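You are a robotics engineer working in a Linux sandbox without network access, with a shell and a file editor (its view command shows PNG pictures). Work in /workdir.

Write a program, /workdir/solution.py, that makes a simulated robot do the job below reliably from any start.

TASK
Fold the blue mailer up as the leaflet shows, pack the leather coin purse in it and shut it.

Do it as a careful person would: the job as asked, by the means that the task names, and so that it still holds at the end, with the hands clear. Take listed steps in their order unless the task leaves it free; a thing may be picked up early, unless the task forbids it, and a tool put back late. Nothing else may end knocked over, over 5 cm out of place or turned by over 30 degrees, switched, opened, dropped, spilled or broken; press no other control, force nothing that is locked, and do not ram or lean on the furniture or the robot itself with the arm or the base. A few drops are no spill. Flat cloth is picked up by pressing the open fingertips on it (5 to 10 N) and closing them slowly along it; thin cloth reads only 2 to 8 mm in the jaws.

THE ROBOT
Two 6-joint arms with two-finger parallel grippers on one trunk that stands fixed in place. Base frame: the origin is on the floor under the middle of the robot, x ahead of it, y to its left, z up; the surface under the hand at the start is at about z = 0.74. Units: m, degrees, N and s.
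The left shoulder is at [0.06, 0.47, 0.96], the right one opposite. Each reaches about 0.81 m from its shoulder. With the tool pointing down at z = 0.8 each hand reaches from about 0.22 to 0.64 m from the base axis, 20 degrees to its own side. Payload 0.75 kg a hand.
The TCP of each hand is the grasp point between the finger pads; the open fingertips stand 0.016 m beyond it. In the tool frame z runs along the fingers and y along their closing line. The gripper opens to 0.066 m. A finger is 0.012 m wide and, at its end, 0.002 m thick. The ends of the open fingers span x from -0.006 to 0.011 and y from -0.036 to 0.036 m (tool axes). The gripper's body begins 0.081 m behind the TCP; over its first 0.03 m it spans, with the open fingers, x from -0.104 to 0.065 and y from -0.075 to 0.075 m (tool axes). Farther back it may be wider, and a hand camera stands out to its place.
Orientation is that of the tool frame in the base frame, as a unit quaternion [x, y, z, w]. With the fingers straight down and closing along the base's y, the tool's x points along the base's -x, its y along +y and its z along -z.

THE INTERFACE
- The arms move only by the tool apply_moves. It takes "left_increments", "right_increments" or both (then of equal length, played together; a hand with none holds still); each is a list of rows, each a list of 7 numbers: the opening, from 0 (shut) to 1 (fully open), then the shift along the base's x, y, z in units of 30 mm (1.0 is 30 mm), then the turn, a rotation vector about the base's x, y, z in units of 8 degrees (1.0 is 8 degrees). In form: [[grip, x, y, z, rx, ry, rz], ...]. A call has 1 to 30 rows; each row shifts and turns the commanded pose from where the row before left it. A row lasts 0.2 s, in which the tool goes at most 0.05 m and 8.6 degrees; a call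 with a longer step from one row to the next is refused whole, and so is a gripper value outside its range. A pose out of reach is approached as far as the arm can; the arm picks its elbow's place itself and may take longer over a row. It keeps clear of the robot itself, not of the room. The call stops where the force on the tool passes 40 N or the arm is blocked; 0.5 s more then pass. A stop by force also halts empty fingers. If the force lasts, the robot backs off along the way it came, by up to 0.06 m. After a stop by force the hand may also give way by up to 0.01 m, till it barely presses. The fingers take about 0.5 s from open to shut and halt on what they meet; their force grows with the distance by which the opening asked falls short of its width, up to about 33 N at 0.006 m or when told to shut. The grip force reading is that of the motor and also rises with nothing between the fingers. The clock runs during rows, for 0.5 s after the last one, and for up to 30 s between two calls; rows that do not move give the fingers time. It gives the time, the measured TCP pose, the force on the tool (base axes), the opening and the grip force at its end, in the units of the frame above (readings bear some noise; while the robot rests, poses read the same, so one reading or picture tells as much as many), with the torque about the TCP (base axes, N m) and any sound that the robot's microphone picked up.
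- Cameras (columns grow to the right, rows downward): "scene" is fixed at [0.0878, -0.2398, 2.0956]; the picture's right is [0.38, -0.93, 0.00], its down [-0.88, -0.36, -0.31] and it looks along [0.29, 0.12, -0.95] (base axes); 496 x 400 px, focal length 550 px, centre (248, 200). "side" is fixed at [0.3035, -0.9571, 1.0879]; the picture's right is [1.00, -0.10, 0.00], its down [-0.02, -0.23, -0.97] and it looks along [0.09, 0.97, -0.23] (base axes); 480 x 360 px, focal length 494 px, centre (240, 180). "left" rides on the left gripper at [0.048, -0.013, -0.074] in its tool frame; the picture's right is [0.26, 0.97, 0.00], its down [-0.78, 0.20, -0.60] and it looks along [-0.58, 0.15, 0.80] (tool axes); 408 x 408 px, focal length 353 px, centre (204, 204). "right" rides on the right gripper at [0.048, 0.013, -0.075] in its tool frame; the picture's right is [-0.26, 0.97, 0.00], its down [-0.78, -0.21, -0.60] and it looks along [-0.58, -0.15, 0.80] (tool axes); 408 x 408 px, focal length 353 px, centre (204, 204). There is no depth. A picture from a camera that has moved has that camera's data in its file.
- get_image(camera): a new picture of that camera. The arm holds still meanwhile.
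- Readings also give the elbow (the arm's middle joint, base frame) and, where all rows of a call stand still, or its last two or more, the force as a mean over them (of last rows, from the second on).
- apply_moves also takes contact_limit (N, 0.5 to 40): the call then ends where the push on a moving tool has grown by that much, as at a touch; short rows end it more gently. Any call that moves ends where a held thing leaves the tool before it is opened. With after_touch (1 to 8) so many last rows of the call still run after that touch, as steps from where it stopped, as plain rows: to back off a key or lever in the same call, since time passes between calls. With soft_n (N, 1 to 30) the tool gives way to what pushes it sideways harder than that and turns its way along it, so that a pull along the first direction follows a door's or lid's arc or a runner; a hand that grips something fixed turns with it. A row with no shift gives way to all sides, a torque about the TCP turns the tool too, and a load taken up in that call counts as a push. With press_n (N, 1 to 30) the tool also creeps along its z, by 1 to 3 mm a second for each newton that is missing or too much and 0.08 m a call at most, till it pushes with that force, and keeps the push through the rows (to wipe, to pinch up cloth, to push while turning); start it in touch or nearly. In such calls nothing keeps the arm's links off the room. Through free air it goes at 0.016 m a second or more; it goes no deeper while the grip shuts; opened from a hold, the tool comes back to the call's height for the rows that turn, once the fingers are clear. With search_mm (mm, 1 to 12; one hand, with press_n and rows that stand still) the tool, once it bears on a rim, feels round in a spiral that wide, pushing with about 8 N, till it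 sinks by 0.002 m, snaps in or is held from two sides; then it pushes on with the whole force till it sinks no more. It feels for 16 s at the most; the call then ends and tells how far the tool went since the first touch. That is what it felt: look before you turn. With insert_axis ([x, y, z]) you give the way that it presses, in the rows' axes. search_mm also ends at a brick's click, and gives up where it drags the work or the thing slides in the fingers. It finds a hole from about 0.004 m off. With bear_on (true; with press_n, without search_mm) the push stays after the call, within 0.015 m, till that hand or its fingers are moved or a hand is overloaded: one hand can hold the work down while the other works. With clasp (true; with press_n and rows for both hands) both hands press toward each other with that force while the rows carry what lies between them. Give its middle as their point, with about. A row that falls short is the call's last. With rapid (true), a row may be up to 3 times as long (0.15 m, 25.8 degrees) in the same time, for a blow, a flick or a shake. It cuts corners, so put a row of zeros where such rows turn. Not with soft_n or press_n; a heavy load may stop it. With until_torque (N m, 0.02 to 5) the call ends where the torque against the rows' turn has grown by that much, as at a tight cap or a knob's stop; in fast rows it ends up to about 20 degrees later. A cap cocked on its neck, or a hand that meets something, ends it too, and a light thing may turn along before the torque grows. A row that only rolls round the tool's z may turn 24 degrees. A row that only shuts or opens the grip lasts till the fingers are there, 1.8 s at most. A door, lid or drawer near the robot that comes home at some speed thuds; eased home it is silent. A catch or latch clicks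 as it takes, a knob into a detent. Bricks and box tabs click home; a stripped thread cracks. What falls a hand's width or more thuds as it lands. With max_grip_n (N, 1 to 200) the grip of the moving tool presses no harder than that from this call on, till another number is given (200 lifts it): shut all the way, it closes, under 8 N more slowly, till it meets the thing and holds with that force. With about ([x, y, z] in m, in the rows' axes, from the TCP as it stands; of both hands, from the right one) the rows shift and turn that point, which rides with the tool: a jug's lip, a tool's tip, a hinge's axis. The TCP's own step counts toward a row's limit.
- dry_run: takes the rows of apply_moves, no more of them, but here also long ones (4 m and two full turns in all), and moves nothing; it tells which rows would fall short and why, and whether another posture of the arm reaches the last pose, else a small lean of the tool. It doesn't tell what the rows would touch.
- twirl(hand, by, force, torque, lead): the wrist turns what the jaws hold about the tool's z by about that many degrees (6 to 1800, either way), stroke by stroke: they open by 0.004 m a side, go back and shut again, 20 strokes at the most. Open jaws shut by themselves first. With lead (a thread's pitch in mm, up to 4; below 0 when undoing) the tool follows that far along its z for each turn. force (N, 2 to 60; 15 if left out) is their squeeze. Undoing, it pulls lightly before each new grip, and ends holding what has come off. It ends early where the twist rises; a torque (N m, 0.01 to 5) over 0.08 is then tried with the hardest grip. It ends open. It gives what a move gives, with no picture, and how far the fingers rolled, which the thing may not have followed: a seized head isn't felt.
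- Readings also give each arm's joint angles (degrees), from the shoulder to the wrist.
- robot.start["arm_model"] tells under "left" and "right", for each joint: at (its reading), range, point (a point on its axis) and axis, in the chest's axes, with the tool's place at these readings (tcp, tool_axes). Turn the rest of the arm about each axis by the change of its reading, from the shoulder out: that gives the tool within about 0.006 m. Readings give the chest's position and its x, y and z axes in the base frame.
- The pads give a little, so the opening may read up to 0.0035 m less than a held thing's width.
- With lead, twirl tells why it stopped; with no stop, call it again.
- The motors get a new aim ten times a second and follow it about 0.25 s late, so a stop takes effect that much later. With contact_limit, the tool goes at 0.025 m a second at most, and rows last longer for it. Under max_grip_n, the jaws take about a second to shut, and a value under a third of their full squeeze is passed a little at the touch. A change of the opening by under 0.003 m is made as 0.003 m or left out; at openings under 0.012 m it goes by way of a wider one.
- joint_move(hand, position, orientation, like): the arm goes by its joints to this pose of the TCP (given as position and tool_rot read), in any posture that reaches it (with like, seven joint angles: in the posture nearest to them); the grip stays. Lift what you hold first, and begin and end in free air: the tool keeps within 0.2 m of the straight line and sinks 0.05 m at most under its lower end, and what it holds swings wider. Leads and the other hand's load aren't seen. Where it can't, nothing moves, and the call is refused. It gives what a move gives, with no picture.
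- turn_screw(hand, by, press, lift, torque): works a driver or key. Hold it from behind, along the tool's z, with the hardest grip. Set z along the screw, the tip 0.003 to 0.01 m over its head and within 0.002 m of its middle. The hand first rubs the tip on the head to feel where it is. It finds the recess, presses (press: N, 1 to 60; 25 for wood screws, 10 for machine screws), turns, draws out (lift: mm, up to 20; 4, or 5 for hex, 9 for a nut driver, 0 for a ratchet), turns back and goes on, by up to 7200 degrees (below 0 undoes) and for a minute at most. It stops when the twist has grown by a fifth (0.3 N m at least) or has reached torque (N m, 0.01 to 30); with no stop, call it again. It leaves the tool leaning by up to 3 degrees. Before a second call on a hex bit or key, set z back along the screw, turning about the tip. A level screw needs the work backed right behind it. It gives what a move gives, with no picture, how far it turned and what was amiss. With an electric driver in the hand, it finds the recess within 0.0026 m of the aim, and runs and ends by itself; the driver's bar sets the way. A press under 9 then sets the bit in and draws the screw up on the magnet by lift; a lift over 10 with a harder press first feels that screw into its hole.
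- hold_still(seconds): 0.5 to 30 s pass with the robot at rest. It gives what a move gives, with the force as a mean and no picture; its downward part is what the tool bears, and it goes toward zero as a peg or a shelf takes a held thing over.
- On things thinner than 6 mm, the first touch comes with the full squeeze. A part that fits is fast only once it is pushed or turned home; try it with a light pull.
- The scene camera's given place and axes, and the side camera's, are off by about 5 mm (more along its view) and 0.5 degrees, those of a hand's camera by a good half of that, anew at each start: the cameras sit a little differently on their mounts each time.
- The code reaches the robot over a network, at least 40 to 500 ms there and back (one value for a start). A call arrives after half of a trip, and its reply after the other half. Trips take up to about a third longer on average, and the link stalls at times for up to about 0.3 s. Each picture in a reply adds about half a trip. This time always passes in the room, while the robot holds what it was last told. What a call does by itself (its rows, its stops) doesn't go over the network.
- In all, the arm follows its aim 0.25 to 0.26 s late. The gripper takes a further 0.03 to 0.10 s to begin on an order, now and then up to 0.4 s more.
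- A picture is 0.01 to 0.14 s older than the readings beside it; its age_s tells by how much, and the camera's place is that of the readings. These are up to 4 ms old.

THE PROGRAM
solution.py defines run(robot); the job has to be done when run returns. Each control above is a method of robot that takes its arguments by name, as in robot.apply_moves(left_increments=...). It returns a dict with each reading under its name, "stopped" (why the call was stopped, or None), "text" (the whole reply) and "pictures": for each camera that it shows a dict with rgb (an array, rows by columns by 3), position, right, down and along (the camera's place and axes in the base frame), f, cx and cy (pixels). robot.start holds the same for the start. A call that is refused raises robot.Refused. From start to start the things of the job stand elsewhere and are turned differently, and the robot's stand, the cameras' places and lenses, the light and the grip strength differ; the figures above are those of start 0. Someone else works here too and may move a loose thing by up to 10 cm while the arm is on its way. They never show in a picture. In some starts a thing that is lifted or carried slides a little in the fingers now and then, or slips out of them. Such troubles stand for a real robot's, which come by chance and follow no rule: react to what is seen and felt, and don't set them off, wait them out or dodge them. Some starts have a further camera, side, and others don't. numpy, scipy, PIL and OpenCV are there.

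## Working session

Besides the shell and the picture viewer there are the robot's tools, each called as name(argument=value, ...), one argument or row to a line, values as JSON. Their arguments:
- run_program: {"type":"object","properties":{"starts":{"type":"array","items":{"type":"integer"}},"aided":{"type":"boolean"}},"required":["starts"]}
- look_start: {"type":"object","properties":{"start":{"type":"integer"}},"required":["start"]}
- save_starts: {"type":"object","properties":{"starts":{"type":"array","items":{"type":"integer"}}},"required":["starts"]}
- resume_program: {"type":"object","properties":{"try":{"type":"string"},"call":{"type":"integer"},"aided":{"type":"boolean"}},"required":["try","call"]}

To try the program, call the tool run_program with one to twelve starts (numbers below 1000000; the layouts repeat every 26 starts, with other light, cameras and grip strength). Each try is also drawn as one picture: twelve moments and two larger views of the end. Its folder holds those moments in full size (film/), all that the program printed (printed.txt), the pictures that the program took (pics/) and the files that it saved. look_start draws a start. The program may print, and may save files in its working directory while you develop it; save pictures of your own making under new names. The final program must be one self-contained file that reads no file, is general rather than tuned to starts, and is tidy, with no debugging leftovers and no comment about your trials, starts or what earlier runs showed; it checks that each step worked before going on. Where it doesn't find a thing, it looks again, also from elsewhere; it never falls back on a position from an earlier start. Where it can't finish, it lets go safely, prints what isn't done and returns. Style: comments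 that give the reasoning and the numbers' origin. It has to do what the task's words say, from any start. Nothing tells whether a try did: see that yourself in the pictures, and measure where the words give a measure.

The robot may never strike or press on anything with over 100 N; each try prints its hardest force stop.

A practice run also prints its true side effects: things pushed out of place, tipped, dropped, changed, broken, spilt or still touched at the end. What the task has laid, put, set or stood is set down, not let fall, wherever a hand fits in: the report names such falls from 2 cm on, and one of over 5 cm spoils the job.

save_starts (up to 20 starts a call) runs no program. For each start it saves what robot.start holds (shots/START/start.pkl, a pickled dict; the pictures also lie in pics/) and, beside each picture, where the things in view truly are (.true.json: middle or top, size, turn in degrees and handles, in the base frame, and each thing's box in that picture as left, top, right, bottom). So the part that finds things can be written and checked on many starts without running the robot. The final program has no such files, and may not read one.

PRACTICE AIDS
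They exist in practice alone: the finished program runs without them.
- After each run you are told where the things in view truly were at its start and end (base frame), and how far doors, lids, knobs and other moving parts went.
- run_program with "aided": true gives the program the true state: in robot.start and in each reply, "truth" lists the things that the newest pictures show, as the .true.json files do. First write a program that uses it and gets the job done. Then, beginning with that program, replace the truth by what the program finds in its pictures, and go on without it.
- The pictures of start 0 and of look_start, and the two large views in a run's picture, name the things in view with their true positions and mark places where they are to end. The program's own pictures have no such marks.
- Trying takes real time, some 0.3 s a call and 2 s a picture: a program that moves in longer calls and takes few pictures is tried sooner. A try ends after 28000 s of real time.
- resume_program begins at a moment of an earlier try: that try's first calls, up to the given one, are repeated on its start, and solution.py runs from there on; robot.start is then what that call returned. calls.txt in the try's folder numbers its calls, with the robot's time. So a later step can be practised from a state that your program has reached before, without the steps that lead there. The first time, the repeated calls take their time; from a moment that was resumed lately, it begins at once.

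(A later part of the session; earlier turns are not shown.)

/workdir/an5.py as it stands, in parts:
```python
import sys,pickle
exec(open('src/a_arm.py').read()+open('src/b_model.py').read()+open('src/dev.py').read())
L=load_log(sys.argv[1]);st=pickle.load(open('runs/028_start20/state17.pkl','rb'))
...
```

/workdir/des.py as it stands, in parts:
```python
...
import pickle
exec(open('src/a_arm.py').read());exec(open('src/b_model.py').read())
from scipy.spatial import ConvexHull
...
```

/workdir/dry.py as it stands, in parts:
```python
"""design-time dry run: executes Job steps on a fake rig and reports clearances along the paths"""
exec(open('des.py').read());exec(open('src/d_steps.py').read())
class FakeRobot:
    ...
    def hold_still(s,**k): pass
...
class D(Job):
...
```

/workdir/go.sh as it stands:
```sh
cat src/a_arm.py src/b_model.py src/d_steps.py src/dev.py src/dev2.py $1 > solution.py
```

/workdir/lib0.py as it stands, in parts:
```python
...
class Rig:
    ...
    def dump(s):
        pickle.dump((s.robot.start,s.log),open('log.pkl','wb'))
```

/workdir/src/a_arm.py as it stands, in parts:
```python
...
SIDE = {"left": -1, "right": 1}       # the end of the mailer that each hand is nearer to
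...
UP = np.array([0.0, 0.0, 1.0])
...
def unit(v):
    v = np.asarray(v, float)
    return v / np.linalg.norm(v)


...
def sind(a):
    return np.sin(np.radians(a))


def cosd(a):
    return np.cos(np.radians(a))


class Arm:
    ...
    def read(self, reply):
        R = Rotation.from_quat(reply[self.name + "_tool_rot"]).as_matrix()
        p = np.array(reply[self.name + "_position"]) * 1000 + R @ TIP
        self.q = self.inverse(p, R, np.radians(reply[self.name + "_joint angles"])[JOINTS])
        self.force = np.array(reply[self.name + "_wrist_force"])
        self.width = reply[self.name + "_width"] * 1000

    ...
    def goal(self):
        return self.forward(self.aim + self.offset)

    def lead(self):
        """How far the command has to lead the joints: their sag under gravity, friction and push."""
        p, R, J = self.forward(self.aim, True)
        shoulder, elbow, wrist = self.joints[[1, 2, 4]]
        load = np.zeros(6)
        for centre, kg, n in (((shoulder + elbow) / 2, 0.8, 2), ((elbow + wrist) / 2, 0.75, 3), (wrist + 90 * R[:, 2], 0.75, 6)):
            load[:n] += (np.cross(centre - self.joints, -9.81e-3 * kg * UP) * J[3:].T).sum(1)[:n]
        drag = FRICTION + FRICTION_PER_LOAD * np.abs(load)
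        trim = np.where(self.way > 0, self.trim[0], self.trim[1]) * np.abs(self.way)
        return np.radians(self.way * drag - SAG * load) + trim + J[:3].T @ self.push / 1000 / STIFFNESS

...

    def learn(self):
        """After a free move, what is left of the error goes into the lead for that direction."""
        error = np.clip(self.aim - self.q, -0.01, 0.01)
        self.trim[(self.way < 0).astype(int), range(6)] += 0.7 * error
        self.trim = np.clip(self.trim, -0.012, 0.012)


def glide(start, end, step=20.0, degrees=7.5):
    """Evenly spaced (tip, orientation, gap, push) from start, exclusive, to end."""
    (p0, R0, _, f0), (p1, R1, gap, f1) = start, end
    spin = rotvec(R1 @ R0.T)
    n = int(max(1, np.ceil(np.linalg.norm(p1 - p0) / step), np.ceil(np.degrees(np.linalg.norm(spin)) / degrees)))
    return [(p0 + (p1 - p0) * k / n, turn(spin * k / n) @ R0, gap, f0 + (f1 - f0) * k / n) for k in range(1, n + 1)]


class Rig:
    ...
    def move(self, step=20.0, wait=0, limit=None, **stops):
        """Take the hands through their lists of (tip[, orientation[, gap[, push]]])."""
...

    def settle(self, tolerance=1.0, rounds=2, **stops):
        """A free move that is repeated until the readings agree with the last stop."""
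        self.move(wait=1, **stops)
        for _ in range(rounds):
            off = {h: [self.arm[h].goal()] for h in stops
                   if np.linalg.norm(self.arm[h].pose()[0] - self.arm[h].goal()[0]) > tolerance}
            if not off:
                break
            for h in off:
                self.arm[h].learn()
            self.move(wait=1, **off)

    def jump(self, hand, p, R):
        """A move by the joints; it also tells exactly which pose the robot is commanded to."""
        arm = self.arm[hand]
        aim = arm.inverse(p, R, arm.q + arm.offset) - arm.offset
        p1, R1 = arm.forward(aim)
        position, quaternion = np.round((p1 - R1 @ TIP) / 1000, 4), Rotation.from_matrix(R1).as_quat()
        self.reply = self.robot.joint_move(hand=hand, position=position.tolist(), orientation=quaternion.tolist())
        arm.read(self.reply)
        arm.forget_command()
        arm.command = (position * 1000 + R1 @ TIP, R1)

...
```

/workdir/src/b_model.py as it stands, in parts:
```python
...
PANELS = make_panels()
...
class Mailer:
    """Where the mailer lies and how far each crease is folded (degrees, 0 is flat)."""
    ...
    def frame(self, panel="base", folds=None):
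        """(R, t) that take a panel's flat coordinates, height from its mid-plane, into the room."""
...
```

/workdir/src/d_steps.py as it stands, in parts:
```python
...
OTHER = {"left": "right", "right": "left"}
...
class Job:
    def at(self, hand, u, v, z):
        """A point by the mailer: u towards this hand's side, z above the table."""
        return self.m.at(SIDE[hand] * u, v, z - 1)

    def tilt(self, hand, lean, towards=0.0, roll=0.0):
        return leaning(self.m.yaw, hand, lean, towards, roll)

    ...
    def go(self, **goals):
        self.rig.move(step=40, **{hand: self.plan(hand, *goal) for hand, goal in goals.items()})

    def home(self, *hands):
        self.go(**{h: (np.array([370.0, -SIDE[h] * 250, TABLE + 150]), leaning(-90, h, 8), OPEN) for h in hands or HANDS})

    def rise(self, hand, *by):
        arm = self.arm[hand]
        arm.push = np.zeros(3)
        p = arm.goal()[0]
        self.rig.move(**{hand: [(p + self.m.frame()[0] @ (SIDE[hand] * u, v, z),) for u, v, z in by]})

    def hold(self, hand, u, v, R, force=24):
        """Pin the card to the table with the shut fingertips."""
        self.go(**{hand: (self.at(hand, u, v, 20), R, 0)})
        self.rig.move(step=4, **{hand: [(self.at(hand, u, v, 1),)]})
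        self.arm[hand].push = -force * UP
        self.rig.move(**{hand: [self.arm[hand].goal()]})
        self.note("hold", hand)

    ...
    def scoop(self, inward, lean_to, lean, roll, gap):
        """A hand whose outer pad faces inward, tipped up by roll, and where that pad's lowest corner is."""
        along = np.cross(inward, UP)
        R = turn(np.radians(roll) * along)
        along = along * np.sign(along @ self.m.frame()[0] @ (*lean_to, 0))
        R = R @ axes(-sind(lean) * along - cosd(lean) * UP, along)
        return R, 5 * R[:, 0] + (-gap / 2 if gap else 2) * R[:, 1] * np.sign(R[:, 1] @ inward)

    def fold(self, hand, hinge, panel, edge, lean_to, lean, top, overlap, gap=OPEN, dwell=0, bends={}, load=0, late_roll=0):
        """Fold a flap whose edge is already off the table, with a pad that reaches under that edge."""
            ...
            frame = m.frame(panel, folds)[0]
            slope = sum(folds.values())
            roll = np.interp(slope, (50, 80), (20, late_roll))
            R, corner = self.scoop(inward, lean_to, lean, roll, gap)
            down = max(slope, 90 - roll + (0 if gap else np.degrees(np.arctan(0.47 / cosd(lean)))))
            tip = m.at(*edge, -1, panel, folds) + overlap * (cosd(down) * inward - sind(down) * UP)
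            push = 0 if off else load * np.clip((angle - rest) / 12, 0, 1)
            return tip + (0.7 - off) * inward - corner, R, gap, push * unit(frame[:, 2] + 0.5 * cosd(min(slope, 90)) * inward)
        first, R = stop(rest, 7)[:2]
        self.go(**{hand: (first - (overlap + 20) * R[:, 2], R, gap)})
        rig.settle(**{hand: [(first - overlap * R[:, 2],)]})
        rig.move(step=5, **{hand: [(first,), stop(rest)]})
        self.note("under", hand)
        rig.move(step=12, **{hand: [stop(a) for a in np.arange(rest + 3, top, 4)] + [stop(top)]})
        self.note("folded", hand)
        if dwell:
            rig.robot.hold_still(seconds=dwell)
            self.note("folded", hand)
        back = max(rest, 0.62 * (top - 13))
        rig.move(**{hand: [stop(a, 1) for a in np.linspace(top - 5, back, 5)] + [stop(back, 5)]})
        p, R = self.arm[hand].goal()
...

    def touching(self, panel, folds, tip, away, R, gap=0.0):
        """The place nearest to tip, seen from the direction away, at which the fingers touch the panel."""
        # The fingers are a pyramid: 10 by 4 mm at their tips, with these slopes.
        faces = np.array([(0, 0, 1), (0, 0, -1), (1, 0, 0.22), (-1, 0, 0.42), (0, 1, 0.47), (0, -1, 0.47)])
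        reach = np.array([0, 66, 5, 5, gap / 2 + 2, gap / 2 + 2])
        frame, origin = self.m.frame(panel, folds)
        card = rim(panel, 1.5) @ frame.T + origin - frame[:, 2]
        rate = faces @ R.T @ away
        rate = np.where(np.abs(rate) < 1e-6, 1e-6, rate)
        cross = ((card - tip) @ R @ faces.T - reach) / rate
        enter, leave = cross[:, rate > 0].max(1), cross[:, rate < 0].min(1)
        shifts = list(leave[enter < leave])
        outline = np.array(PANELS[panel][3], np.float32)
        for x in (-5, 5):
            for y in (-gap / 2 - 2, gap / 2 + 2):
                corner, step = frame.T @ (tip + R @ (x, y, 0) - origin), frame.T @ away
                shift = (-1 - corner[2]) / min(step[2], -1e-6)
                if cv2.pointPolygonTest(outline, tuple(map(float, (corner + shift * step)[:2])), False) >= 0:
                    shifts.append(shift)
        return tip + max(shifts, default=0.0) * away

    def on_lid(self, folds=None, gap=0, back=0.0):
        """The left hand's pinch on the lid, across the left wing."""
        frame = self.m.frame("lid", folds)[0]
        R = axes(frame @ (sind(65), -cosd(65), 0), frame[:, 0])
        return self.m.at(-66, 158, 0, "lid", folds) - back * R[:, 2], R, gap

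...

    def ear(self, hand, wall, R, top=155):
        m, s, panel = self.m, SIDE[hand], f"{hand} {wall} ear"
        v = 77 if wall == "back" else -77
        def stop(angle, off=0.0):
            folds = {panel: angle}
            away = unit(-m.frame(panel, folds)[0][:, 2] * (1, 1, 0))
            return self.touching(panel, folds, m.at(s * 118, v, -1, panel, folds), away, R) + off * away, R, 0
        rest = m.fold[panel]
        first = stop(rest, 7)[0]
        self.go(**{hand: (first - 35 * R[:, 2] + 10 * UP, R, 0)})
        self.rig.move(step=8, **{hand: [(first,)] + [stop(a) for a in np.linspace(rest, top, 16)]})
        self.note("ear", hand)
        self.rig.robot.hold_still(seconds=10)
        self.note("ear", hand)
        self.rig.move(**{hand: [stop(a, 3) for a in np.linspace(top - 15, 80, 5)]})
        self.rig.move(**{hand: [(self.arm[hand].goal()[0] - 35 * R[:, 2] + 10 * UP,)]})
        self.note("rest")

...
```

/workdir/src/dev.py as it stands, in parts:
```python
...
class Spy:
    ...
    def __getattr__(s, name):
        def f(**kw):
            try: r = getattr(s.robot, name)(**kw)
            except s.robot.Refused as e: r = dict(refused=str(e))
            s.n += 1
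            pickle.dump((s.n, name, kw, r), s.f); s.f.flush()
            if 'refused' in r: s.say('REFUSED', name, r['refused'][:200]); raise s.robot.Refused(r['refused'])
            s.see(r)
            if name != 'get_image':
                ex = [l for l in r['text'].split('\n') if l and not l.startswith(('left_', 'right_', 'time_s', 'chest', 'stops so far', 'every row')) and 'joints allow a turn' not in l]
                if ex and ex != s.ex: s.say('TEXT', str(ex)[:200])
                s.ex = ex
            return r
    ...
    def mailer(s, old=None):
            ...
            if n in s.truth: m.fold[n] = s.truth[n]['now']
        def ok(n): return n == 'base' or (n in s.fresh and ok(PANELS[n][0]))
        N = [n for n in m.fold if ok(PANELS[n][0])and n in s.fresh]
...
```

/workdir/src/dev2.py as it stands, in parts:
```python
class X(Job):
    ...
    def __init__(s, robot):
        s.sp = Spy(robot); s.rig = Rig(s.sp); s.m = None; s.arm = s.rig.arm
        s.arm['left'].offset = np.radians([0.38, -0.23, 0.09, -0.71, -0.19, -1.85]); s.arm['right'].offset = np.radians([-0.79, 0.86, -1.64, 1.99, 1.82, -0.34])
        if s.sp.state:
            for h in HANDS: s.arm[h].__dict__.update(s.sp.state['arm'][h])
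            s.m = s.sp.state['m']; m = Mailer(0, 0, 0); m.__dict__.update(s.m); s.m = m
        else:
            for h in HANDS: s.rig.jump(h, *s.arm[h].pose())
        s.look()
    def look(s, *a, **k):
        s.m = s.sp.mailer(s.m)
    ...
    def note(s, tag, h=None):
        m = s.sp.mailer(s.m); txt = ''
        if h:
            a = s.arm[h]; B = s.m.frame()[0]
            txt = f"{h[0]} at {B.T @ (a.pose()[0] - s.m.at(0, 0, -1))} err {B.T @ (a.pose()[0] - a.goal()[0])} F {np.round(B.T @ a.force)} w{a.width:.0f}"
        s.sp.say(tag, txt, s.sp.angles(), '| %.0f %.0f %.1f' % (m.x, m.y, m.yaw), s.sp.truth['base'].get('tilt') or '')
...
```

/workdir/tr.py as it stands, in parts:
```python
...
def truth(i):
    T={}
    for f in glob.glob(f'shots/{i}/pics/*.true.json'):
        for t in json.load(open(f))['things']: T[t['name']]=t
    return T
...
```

```bash
cd /workdir
python3 - <<'EOF'
import re
s=open('src/a_arm.py').read()
s=re.sub(r"        self.trim = np.zeros.*\n","",s)
s=re.sub(r"        trim = np.where.*\n","",s).replace(" + trim + "," + ")
i=s.index('    def learn(');k=s.index('def glide(');s=s[:i].rstrip()+"\n\n\n"+s[k:]
i=s.index('    def settle(');k=s.index('    def jump(');s=s[:i]+s[k:]
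open('src/a_arm.py','w').write(s)
s=open('src/d_steps.py').read()
old=s[s.index("        first, R = stop(rest, 7)[:2]"):s.index('        self.note("under", hand)')]
s=s.replace(old,'''        # One straight approach, 5 mm clear of the edge, lets no joint turn back just before the touch.
        under, R = stop(rest)[:2]
        beside = m.at(*edge, -1, panel) - 5 * inward - self.scoop(inward, lean_to, lean, 20, gap)[1]
        if not gap:
            under, beside = stop(rest, 6)[0], stop(rest, 6)[0] + overlap * UP
        self.go(**{hand: (beside + 15 * unit(beside - under), R, gap)})
        rig.move(step=5, **{hand: [(under,)]})
''')
i=s.index('    def touching(');k=s.index('    def on_lid(');s=s[:i]+s[k:]
i=s.index('    def ear(')
s=s[:i]+'''    def ear(self, hand, wall, top=150):
        """One finger sweeps the ear round, low down, so that the wall hardly leans. From square on the
        other finger backs the wall up and the jaws squeeze the ear towards it."""
        m, rig, s, panel = self.m, self.rig, SIDE[hand], f"{hand} {wall} ear"
        behind = 1 if wall == "back" else -1
        B = m.frame()[0]
        def stop(angle, off=0.0):
            radius, z, lean = (np.interp(angle, (70, 150), ends) for ends in ((27, 20), (10, 24), (50, 62)))
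            folds = {panel: angle, wall: np.interp(angle, (60, 95), (m.fold[wall], 90))}
            pad = m.at(s * (84.2 + radius), behind * (50.2 + z), -1 - off, panel, folds) + 3 * s * sind(min(angle, 90)) * B[:, 0]
            gap = 44 if angle < 88 else max(12, 2.2 + radius * sind(angle))
            return pad + behind * gap / 2 * B[:, 1], self.tilt(hand, lean), gap
        rest = m.fold[panel]
        first, R, gap = stop(rest, 18 * cosd(min(rest, 60)))
        self.go(**{hand: (first - 25 * R[:, 2], R, gap)})
        rig.move(step=8, **{hand: [(first,)] + [stop(a) for a in np.arange(rest, 86, 10)]})
        self.note("swept", hand)
        rig.move(step=8, wait=1, **{hand: [stop(a) for a in (90, 90, 105, 120, 135, top)]})
        self.note("squeezed", hand)
        rig.robot.hold_still(seconds=10)
        self.note("squeezed", hand)
        rig.move(**{hand: [stop(a) for a in (135, 120, 105, 90, 87)] + [stop(85, 12)]})
        p, R = self.arm[hand].goal()
        rig.move(**{hand: [(p - 30 * R[:, 2],)]})
        self.note("rest")

    def ears(self, hand):
        other = OTHER[hand]
        self.hold(other, 20, -20, self.tilt(other, 32))
        for wall in ("front", "back"):
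            self.look()
            self.ear(hand, wall)
        self.rise(other, (0, 0, 20))
        self.home()
'''
s=s.replace("        self.rig.move(step=4, **{hand: [(self.at(hand, u, v, 1),)]})","        self.rig.move(step=4, **{hand: [(self.at(hand, u, v, 1),)]})")
open('src/d_steps.py','w').write(s)

s=open('src/dev.py').read()
i=s.index("        def ok(n)")
s=s[:i]+'''        N = [n for n in m.fold if n in s.fresh]
        def chain(n): return [] if n == 'base' else chain(PANELS[n][0]) + [n]
        H = sorted({a for n in N for a in chain(n) if a not in s.fresh})
        x0 = np.array([m.x, m.y, m.yaw] + [m.fold[n] for n in H], float)
        def res(x):
            m.x, m.y, m.yaw = x[:3]; m.fold.update(zip(H, x[3:])); r = list(0.01 * (x - x0))
            for n in N:
                u, v = PANELS[n][1]; v = v or {'front ear': -74.9, 'back ear': 74.9, 'wing': 148.5}.get(n.split(' ', 1)[-1], 0)
                r += list(m.at(u, v, 0, n) - np.array(s.truth[n]['pivot']) * 1000)
            return np.array(r)
        if len(N) >= 4 and not b.get('tilt', 0) > 3:
            x = x0.copy()
            for _ in range(6):
                r = res(x); x = x - np.linalg.lstsq(np.array([(res(x + e * .01) - r) / .01 for e in np.eye(len(x))]).T, r, rcond=None)[0]
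            res(x)
            for n in H:
                if n in s.truth: s.truth[n] = dict(s.truth[n], now=m.fold[n])
        return m
'''
open('src/dev.py','w').write(s)
s=open('src/dev2.py').read()
s=s.replace("""        m = s.sp.mailer(s.m); txt = ''""","""        m = s.sp.mailer(s.m); txt = ''""")
s=s.replace("s.sp = Spy(robot); s.rig = Rig(s.sp);","s.sp = Spy(robot); s.rig = Rig(s.sp); s.sp.rig = s.rig;")
open('src/dev2.py','w').write(s)
s=open('src/dev.py').read()
s=s.replace("pickle.dump((s.n, name, kw, r), s.f); s.f.flush()","""if hasattr(s, 'rig') and 'rig' in s.__dict__: r['arms'] = {h: (a.aim.copy(), a.way.copy(), a.push.copy(), a.lead()) for h, a in s.rig.arm.items()}
            pickle.dump((s.n, name, kw, r), s.f); s.f.flush()""").replace("hasattr(s, 'rig') and ","")
open('src/dev.py','w').write(s)
EOF
cat > t1.py <<'EOF'
exec(open('dry.py').read())
j=D(Mailer(395,0,-90));j.m.fold.update(back=79,front=84);j.script=[{},{'left front ear':90}]
j.bent={'swept':[{'left front ear':80,'front':88},{'left back ear':80,'back':85}],'squeezed':[{'left front ear':150,'front':90},{'left back ear':150,'back':90}]}
j.ears('left');j.m.fold['left back ear']=90;j.note('end');j.script=[{},{'right front ear':90}];j.bent={}
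j.ears('right')
EOF
python3 t1.py
```

```text
hold      hh119 | r q4 11..47 q5 29..55 q6 -81..-63 w469
       r f+/base:-2 f+/front:2 cam/right front ear:6 rail/right wing:6 rail/lid:7
swept     hh69 | l q4 15..113 q5 39..56 q6 -158..-68 w383
       l f+/left front ear:-0 f+/left outer:6 f+/base:11
       r f+/base:-2 f+/front:-0 cam/right front ear:3 rail/right wing:6 rail/lid:7
squeezed  hh71 | l q4 104..113 q5 41..51 q6 -156..-148 w381
       l f-/front:0 f-/left front ear:1 cam/left inner:6 cam/table:10
       r f+/front:-2 f+/base:-2 cam/right front ear:2 rail/right wing:6 rail/lid:7
rest      hh71 | l q4 100..111 q5 41..48 q6 -154..-148 w381
       r f+/base:-2 f+/front:2 cam/right front ear:6 rail/right wing:6 rail/lid:7
swept     hh71 | l q4 72..96 q5 43..48 q6 -145..-121 w483
       l f-/left back ear:-0 d405/left wing:7 f-/left outer:7 f-/base:11
       r f+/base:-2 rail/right wing:1 rail/lid:1 f+/front:2 cam/right front ear:6
squeezed  hh71 | l q4 85..96 q5 44..51 q6 -140..-131 w453
       l f+/back:0 f+/left back ear:1 f+/left wing:3 f+/lid:5 cam/left inner:6
       r rail/lid:-5 rail/right wing:-5 f+/base:-2 f+/front:2 cam/right front ear:6
rest      hh72 | l q4 81..94 q5 44..49 q6 -138..-130 w451
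       r f+/base:-2 f+/front:2 cam/right front ear:6 rail/right wing:6 rail/lid:7
end       hh97 | l q4 8..75 q5 48..57 q6 -125..-62 w428 | r q4 8..44 q5 31..57 q6 -78..-62 w467
hold      hh119 | l q4 8..47 q5 29..57 q6 -81..-62 w469
       l f-/base:-2 f-/front:2 rail/left wing:6 rail/lid:7 cam/front:7
swept     hh69 | r q4 15..113 q5 39..56 q6 -158..-68 w383
       l f-/base:-2 f-/front:2 rail/left wing:6 rail/lid:7 cam/front:7
       r f-/right outer:6 f-/base:11
squeezed  hh71 | r q4 104..113 q5 41..51 q6 -156..-148 w381
       l f-/base:-2 f-/front:2 rail/left wing:6 rail/lid:7 cam/front:7
       r f+/right front ear:-3 f+/front:-3 cam/right inner:6 cam/table:10
rest      hh71 | r q4 100..111 q5 41..48 q6 -154..-148 w381
       l f-/base:-2 f-/front:2 rail/left wing:6 rail/lid:7 cam/front:7
swept     hh71 | r q4 72..96 q5 43..48 q6 -145..-121 w483
       l f-/base:-2 f-/front:2 rail/left wing:6 rail/lid:7 cam/front:7
       r f+/right outer:7 d405/right wing:8 f+/base:11 f-/right back ear:12
squeezed  hh71 | r q4 85..96 q5 44..51 q6 -140..-131 w453
       l f-/base:-2 f-/front:2 rail/left wing:6 rail/lid:7 cam/front:7
       r f-/right back ear:-7 f-/back:-5 f-/right wing:-2 f-/lid:4 cam/right inner:6
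rest      hh72 | r q4 81..94 q5 44..49 q6 -138..-130 w451
       l f-/base:-2 f-/front:2 rail/left wing:6 rail/lid:7 cam/front:7
```

```bash
cd /workdir && ls && wc -l src/*.py
```

```text
an1.py
an2.py
an3.py
an4.py
an5.py
cal0.py
d1.py
des.py
dry.py
e1.py
e10.py
e11.py
e12.py
e13.py
e14.py
e15.py
e16.py
e17.py
e18.py
e19.py
e2.py
e20.py
e3.py
e4.py
e5.py
e6.py
e7.py
e8.py
e9.py
fit0.py
geo0.py
go.sh
kin0.py
kp0.py
lib0.py
lib1.py
mont.py
o.sh
pics
rect0.py
runs
shots
solution.py
src
start0
t1.py
t2.py
top.py
tr.py
v
  239 src/a_arm.py
  111 src/b_model.py
  280 src/d_steps.py
   68 src/dev.py
   31 src/dev2.py
  729 total
```

```bash
cd /workdir && cat src/a_arm.py
```

```text
from functools import lru_cache

import numpy as np
import cv2
from scipy.ndimage import map_coordinates
from scipy.spatial import ConvexHull
from scipy.spatial.transform import Rotation

# Lengths are in mm throughout; only the calls to the robot use metres.
HANDS = ("left", "right")
SIDE = {"left": -1, "right": 1}       # the end of the mailer that each hand is nearer to
TABLE = 740.0
PLATE = (175.0, 960.0)                # the robot keeps its hands out of x and z below these
UP = np.array([0.0, 0.0, 1.0])
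TIP = np.array([5.0, 0.0, 16.0])      # middle of the shut fingertips, tool frame
OPEN = 66.0
STIFFNESS = np.array([150.0, 280.0, 280.0, 25.0, 80.0, 25.0])   # of the joints, N m / rad
SAG = np.array([0, 0.19, 0.15, 0.7, 0.5, 0])                     # degrees per N m of gravity
FRICTION = np.array([0.18, 0.43, 0.45, 0.14, 0.26, 0.2])         # degrees by which a turning joint trails
FRICTION_PER_LOAD = np.array([0, 0.12, 0, 0, 0, 0])
JOINTS = [0, 1, 3, 4, 5, 6]           # the third of the seven readings is a dummy


class Failed(Exception):
    """A step did not go as planned."""


def unit(v):
    v = np.asarray(v, float)
    return v / np.linalg.norm(v)


def turn(rotvec):
    return cv2.Rodrigues(np.asarray(rotvec, float))[0]


def rotvec(matrix):
    return Rotation.from_matrix(matrix).as_rotvec()


def axes(z, x_hint):
    """Tool orientation with the fingers along z and the camera's side towards x_hint."""
    z = unit(z)
    x = unit(np.asarray(x_hint, float) - z * (z @ x_hint))
    return np.column_stack([x, np.cross(z, x), z])


def sind(a):
    return np.sin(np.radians(a))


def cosd(a):
    return np.cos(np.radians(a))


class Arm:
    def __init__(self, start, name):
        self.name = name
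        model = start["arm_model"][name]
        chest = np.array([0.0, 0.0, start["chest position"][2]]) * 1000
        self.q_model = np.radians(model["at"])[JOINTS]
        self.points = np.array(model["point"])[JOINTS] * 1000 + chest
        self.axes = np.array([unit(model["axis"][j]) for j in JOINTS])
        self.limits = np.radians(model["range"])[JOINTS]
        self.tool = Rotation.from_matrix(np.array(model["tool_axes"]).T).as_matrix()
        self.tip = np.array(model["tcp"]) * 1000 + chest + self.tool @ TIP
        self.offset = np.zeros(6)     # true joint angles minus the read ones
        self.read(start)
        self.forget_command()
        self.gap = OPEN

    def forward(self, q, jacobian=False):
        R, t = np.eye(3), np.zeros(3)
        points, directions = np.zeros((6, 3)), np.zeros((6, 3))
        for j in range(6):
            points[j], directions[j] = R @ self.points[j] + t, R @ self.axes[j]
            R = R @ turn(self.axes[j] * (q[j] - self.q_model[j]))
            t = points[j] - R @ self.points[j]
        p, R = R @ self.tip + t, R @ self.tool
        if jacobian:
            self.joints = points
            return p, R, np.vstack([np.cross(directions, p - points).T, directions.T])
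        return p, R

    def inverse(self, p, R, q):
        scale = np.array([1, 1, 1, 200, 200, 200.0])
        q = q.copy()
        for _ in range(60):
            p1, R1, J = self.forward(q, True)
            error = np.r_[p - p1, rotvec(R @ R1.T)] * scale
            if np.abs(error).max() < 0.01:
                break
            J = J * scale[:, None]
            step = np.linalg.solve(J.T @ J + 4 * np.eye(6), J.T @ error)
            q += step * min(1, 0.3 / np.abs(step).max())
        return q

    def solve(self, p, R):
        """True joint angles for a pose, with the wrist bent the way that keeps it off its limits."""
        bearing = np.arctan2(p[1] - self.points[0][1], p[0] - self.points[0][0])
        q = self.q_model.copy()
        q[0] += np.sign(self.axes[0][2]) * (bearing - np.arctan2(*(self.tip - self.points[0])[1::-1]))
        p0, R0 = self.forward(q)
        for t in (0.33, 0.67, 1):
            q = self.inverse(p0 + t * (p - p0), turn(t * rotvec(R @ R0.T)) @ R0, q)
        if q[4] < 0:
            q = q * (1, 1, 1, 1, -1, 1) + (0, 0, 0, np.pi, 0, np.pi)
        q[3:] = (q[3:] + np.pi) % (2 * np.pi) - np.pi
        return q

    def placed(self, q, p):
        """The joint angles that bring the fingertips to p with the wrist joints left as they are."""
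        q = q.copy()
        for _ in range(12):
            tip, _, J = self.forward(q, True)
            if np.abs(p - tip).max() < 0.05:
                break
            step = np.linalg.solve(J[:3, :3].T @ J[:3, :3] + 100 * np.eye(3), J[:3, :3].T @ (p - tip))
            q[:3] += step * min(1, 0.3 / np.abs(step).max())
        return q

    def route(self, q0, q1):
        """Poses on a straight line between two postures. The wrist joints turn evenly, so that the wrist
        neither stretches out on the way nor meets its limits."""
        p0, p1 = self.forward(q0)[0], self.forward(q1)[0]
        n = int(max(1, np.ceil(np.linalg.norm(p1 - p0) / 25), np.ceil(np.degrees(np.abs(q1 - q0).max()) / 7)))
        return [self.forward(self.placed(q0 + (q1 - q0) * t, p0 + (p1 - p0) * t)) for t in np.arange(1, n + 1) / n]

    def read(self, reply):
        R = Rotation.from_quat(reply[self.name + "_tool_rot"]).as_matrix()
        p = np.array(reply[self.name + "_position"]) * 1000 + R @ TIP
        self.q = self.inverse(p, R, np.radians(reply[self.name + "_joint angles"])[JOINTS])
        self.force = np.array(reply[self.name + "_wrist_force"])
        self.width = reply[self.name + "_width"] * 1000

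    def forget_command(self):
        self.way, self.push = np.zeros(6), np.zeros(3)
        self.guess_command()

    def guess_command(self):
        """A row that falls short leaves the command where the arm got to."""
        self.aim, self.anchor = self.q.copy(), self.q.copy()
        self.command = self.forward(self.aim + self.lead())

    def pose(self):
        return self.forward(self.q + self.offset)

    def goal(self):
        return self.forward(self.aim + self.offset)

    def lead(self):
        """How far the command has to lead the joints: their sag under gravity, friction and push."""
        p, R, J = self.forward(self.aim, True)
        shoulder, elbow, wrist = self.joints[[1, 2, 4]]
        load = np.zeros(6)
        for centre, kg, n in (((shoulder + elbow) / 2, 0.8, 2), ((elbow + wrist) / 2, 0.75, 3), (wrist + 90 * R[:, 2], 0.75, 6)):
            load[:n] += (np.cross(centre - self.joints, -9.81e-3 * kg * UP) * J[3:].T).sum(1)[:n]
        drag = FRICTION + FRICTION_PER_LOAD * np.abs(load)
        return np.radians(self.way * drag - SAG * load) + J[:3].T @ self.push / 1000 / STIFFNESS

    def row(self, p, R, gap, push):
        """The row that brings the true fingertips to (p, R), pushing there with this force."""
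        self.push = push
        self.aim = self.inverse(p, R, self.aim + self.offset) - self.offset
        # Play of 0.05 degrees keeps the lead from flipping on a joint that barely moves.
        play = np.radians(0.05)
        moved = np.abs(self.aim - self.anchor) > play
        self.way[moved] = np.sign(self.aim - self.anchor)[moved]
        self.anchor = np.clip(self.anchor, self.aim - play, self.aim + play)
        p1, R1 = self.forward(self.aim + self.lead())
        p0, R0 = self.command
        shift, spin = (p1 - R1 @ TIP) - (p0 - R0 @ TIP), np.degrees(rotvec(R1 @ R0.T))
        scale = min(1, 49 / (np.linalg.norm(shift) + 1e-9), 8.5 / (np.linalg.norm(spin) + 1e-9))
        # The robot counts in 0.1 mm and 0.01 degrees; rounding here keeps both sums alike.
        shift, spin = np.round(shift * scale, 1), np.round(spin * scale, 2)
        R1 = turn(np.radians(spin)) @ R0
        self.command = (p0 - R0 @ TIP + shift + R1 @ TIP, R1)
        self.gap = gap
        return [float(v) for v in (gap / OPEN, *shift / 30, *spin / 8)]


def glide(start, end, step=20.0, degrees=7.5):
    """Evenly spaced (tip, orientation, gap, push) from start, exclusive, to end."""
    (p0, R0, _, f0), (p1, R1, gap, f1) = start, end
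    spin = rotvec(R1 @ R0.T)
    n = int(max(1, np.ceil(np.linalg.norm(p1 - p0) / step), np.ceil(np.degrees(np.linalg.norm(spin)) / degrees)))
    return [(p0 + (p1 - p0) * k / n, turn(spin * k / n) @ R0, gap, f0 + (f1 - f0) * k / n) for k in range(1, n + 1)]


class Rig:
    def __init__(self, robot):
        self.robot = robot
        self.arm = {h: Arm(robot.start, h) for h in HANDS}
        self.reply = robot.start

    def path(self, hand, stops, step):
        arm = self.arm[hand]
        last, rows = (*arm.goal(), arm.gap, arm.push), []
        for stop in stops:
            stop = tuple(stop) + (None,) * (4 - len(stop))
            stop = (np.asarray(stop[0], float),) + tuple(b if a is None else a for a, b in zip(stop[1:], last[1:]))
            rows += glide(last, stop, step)
            last = stop
        return rows

    def move(self, step=20.0, wait=0, limit=None, **stops):
        """Take the hands through their lists of (tip[, orientation[, gap[, push]]])."""
        paths = {h: self.path(h, s, step) for h, s in stops.items()}
        n = max(map(len, paths.values())) + wait
        for first in range(0, n, 30):
            args = {h + "_increments": [self.arm[h].row(*path[min(k, len(path) - 1)])
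                                        for k in range(first, min(n, first + 30))] for h, path in paths.items()}
            if limit:
                args["contact_limit"] = limit
            self.reply = self.robot.apply_moves(**args)
            for arm in self.arm.values():
                arm.read(self.reply)
            if self.reply["stopped"]:
                for h in paths:
                    self.arm[h].forget_command()
                raise Failed("the move was stopped: " + str(self.reply["stopped"]))
            for h in paths:
                if h + " hand out of reach" in self.reply["text"]:
                    self.arm[h].guess_command()
                    raise Failed(f"the {h} hand could not reach")

    def jump(self, hand, p, R):
        """A move by the joints; it also tells exactly which pose the robot is commanded to."""
        arm = self.arm[hand]
        aim = arm.inverse(p, R, arm.q + arm.offset) - arm.offset
        p1, R1 = arm.forward(aim)
        position, quaternion = np.round((p1 - R1 @ TIP) / 1000, 4), Rotation.from_matrix(R1).as_quat()
        self.reply = self.robot.joint_move(hand=hand, position=position.tolist(), orientation=quaternion.tolist())
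        arm.read(self.reply)
        arm.forget_command()
        arm.command = (position * 1000 + R1 @ TIP, R1)

    def picture(self, camera):
        return self.robot.get_image(camera=camera)["pictures"][camera]
```

```bash
cd /workdir && cat src/b_model.py
```

```text
# ---------------------------------------------------------------- the mailer
# Coordinates on the flat blank: u runs to the right along the base, v from its middle towards the
# lid. The outlines were measured in the hand cameras' pictures; the card is 2 mm thick.
def mirrored(half):
    return half + [(-u, v) for u, v in half[::-1] if u]


def make_panels():
    """name: (parent, a point of the crease, direction away from the crease, outline)."""
    panels = {
        "base": (None, (0, 0), (0, 0), mirrored([(87, -51.2), (87, 51.2)])),
        "front": ("base", (0, -51.2), (0, -1), mirrored([(0, -88), (7.4, -91.2), (10.5, -98.6), (84.2, -98.6), (84.2, -51.2)])),
        "back": ("base", (0, 51.2), (0, 1), mirrored([(84.2, 51.2), (84.2, 98.6)])),
        "lid": ("back", (0, 98.6), (0, 1), mirrored([(77.1, 98.6), (77.1, 198.4)])),
        "tuck": ("lid", (0, 198.4), (0, 1), mirrored([(72, 198.4), (72, 219), (70.3, 227), (66, 234), (59, 238.7), (51, 240.3)])),
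    }
    ear = [(84.2, 54.2), (126, 54.2), (130, 58), (130, 81), (105, 95.4), (84.2, 96.7)]
    wing = [(77.1, 101.3), (88, 106), (96, 113.3), (106.4, 127.8), (114.8, 143.5), (114.8, 180), (77.1, 192.5)]
    for hand, s in SIDE.items():
        for name, parent, u0, outline in (
                ("front ear", "front", 84.2, [(u, -v) for u, v in ear]),
                ("back ear", "back", 84.2, ear),
                ("wing", "lid", 77.1, wing),
                ("outer", "base", 87, [(87, -52.2), (134.6, -52.2), (134.6, 52.2), (87, 52.2)]),
                ("top", hand + " outer", 134.6, [(134.6, -48.7), (140.2, -48.7), (140.2, 48.7), (134.6, 48.7)]),
                ("inner", hand + " top", 140.2, [(140.2, -48.4), (185.5, -45.5), (185.5, 45.5), (140.2, 48.4)])):
            panels[hand + " " + name] = (parent, (s * u0, 0), (s, 0), [(s * u, v) for u, v in outline])
    return panels


PANELS = make_panels()


def rim(panel, spacing):
    """Points along a panel's outline, in flat coordinates."""
    corners = np.array([(u, v, 0.0) for u, v in PANELS[panel][3]])
    return np.vstack([np.linspace(a, b, int(np.linalg.norm(b - a) / spacing) + 1, endpoint=False)
                      for a, b in zip(corners, np.roll(corners, -1, 0))])


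def sheet(panel):
    """Points all over a panel, in flat coordinates."""
    outline = np.array(PANELS[panel][3], np.float32)
    (u0, v0), (u1, v1) = outline.min(0), outline.max(0)
    inside = [(u, v, 0.0) for u in np.arange(u0 + 4, u1, 9) for v in np.arange(v0 + 4, v1, 9)
              if cv2.pointPolygonTest(outline, (float(u), float(v)), False) > 0]
    return np.vstack([rim(panel, 5)] + inside)


SHEETS = {panel: sheet(panel) for panel in PANELS}


class Mailer:
    """Where the mailer lies and how far each crease is folded (degrees, 0 is flat)."""

    def __init__(self, x, y, yaw):
        self.x, self.y, self.yaw = x, y, yaw
        self.fold = dict.fromkeys(list(PANELS)[1:], 0.0)

    def frame(self, panel="base", folds=None):
        """(R, t) that take a panel's flat coordinates, height from its mid-plane, into the room."""
        parent, crease, away, _ = PANELS[panel]
        if parent is None:
            return turn(UP * np.radians(self.yaw)), np.array([self.x, self.y, TABLE + 1])
        R, t = self.frame(parent, folds)
        angle = (folds or {}).get(panel, self.fold[panel])
        hinge, crease = turn(np.radians(angle) * np.array([away[1], -away[0], 0.0])), np.array([*crease, 0.0])
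        return R @ hinge, t + R @ (crease - hinge @ crease)

    def at(self, u, v, height, panel="base", folds=None):
        R, t = self.frame(panel, folds)
        return t + R @ (u, v, height)

    def cloud(self, folds=None):
        frames = {panel: self.frame(panel, folds) for panel in PANELS}
        return np.vstack([SHEETS[panel] @ R.T + t for panel, (R, t) in frames.items()])


# ---------------------------------------------------------------- the hand's shape
def block(*spans):
    return np.array(np.meshgrid(*spans), float).reshape(3, -1).T


@lru_cache(None)
def hand_parts(gap):
    """(corners, face equations) of convex pieces that cover the hand, from its fingertips in tool axes."""
    finger = np.array([(0, 0, 16), (10, 0, 16), (0, 2, 16), (10, 2, 16), (-28, 5, -50), (20, 4, -29), (-28, 33, -50),
                       (20, 23, -29), (-25, 5, -70), (20, 5, -70), (-25, 42, -70), (20, 42, -70)]) + (0, gap / 2, 0)
    parts = [finger, finger * (1, -1, 1),
             block((-30, 25), (-75, 75), (-111, -70)),      # the fingers' rail
             block((-104, -25), (-23, 23), (-135, -81)),    # a bracket on the far side
             block((25, 65), (-28, 28), (-111, -66)),       # the camera
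             block((-45, 45), (-35, 35), (-200, -111))]     # motor and wrist
    return [(part - TIP, ConvexHull(part - TIP).equations) for part in parts]


def hand_cloud(p, R, gap):
    points = [(part[:, None] * t + part * (1 - t)).reshape(-1, 3) for part, _ in hand_parts(round(gap)) for t in (0.2, 0.5)]
    return np.unique(np.vstack(points).round(), axis=0) @ R.T + p


def clearance(cloud, p, R, gap):
    """How far the hand is from the cloud, the table and the robot's own base plate."""
    parts = hand_parts(round(gap))
    local = (cloud - p) @ R
    local = local[(np.abs(local - (-25, 0, -95)) < (125, 110, 135)).all(1)]
    room = [(local @ faces[:, :3].T + faces[:, 3]).max(1).min(initial=25.0) - 1 for _, faces in parts]
    corners = np.vstack([part for part, _ in parts]) @ R.T + p
    return min(*room, corners[:, 2].min() - TABLE, np.maximum(corners[:, 0] - PLATE[0], corners[:, 2] - PLATE[1]).min())
```

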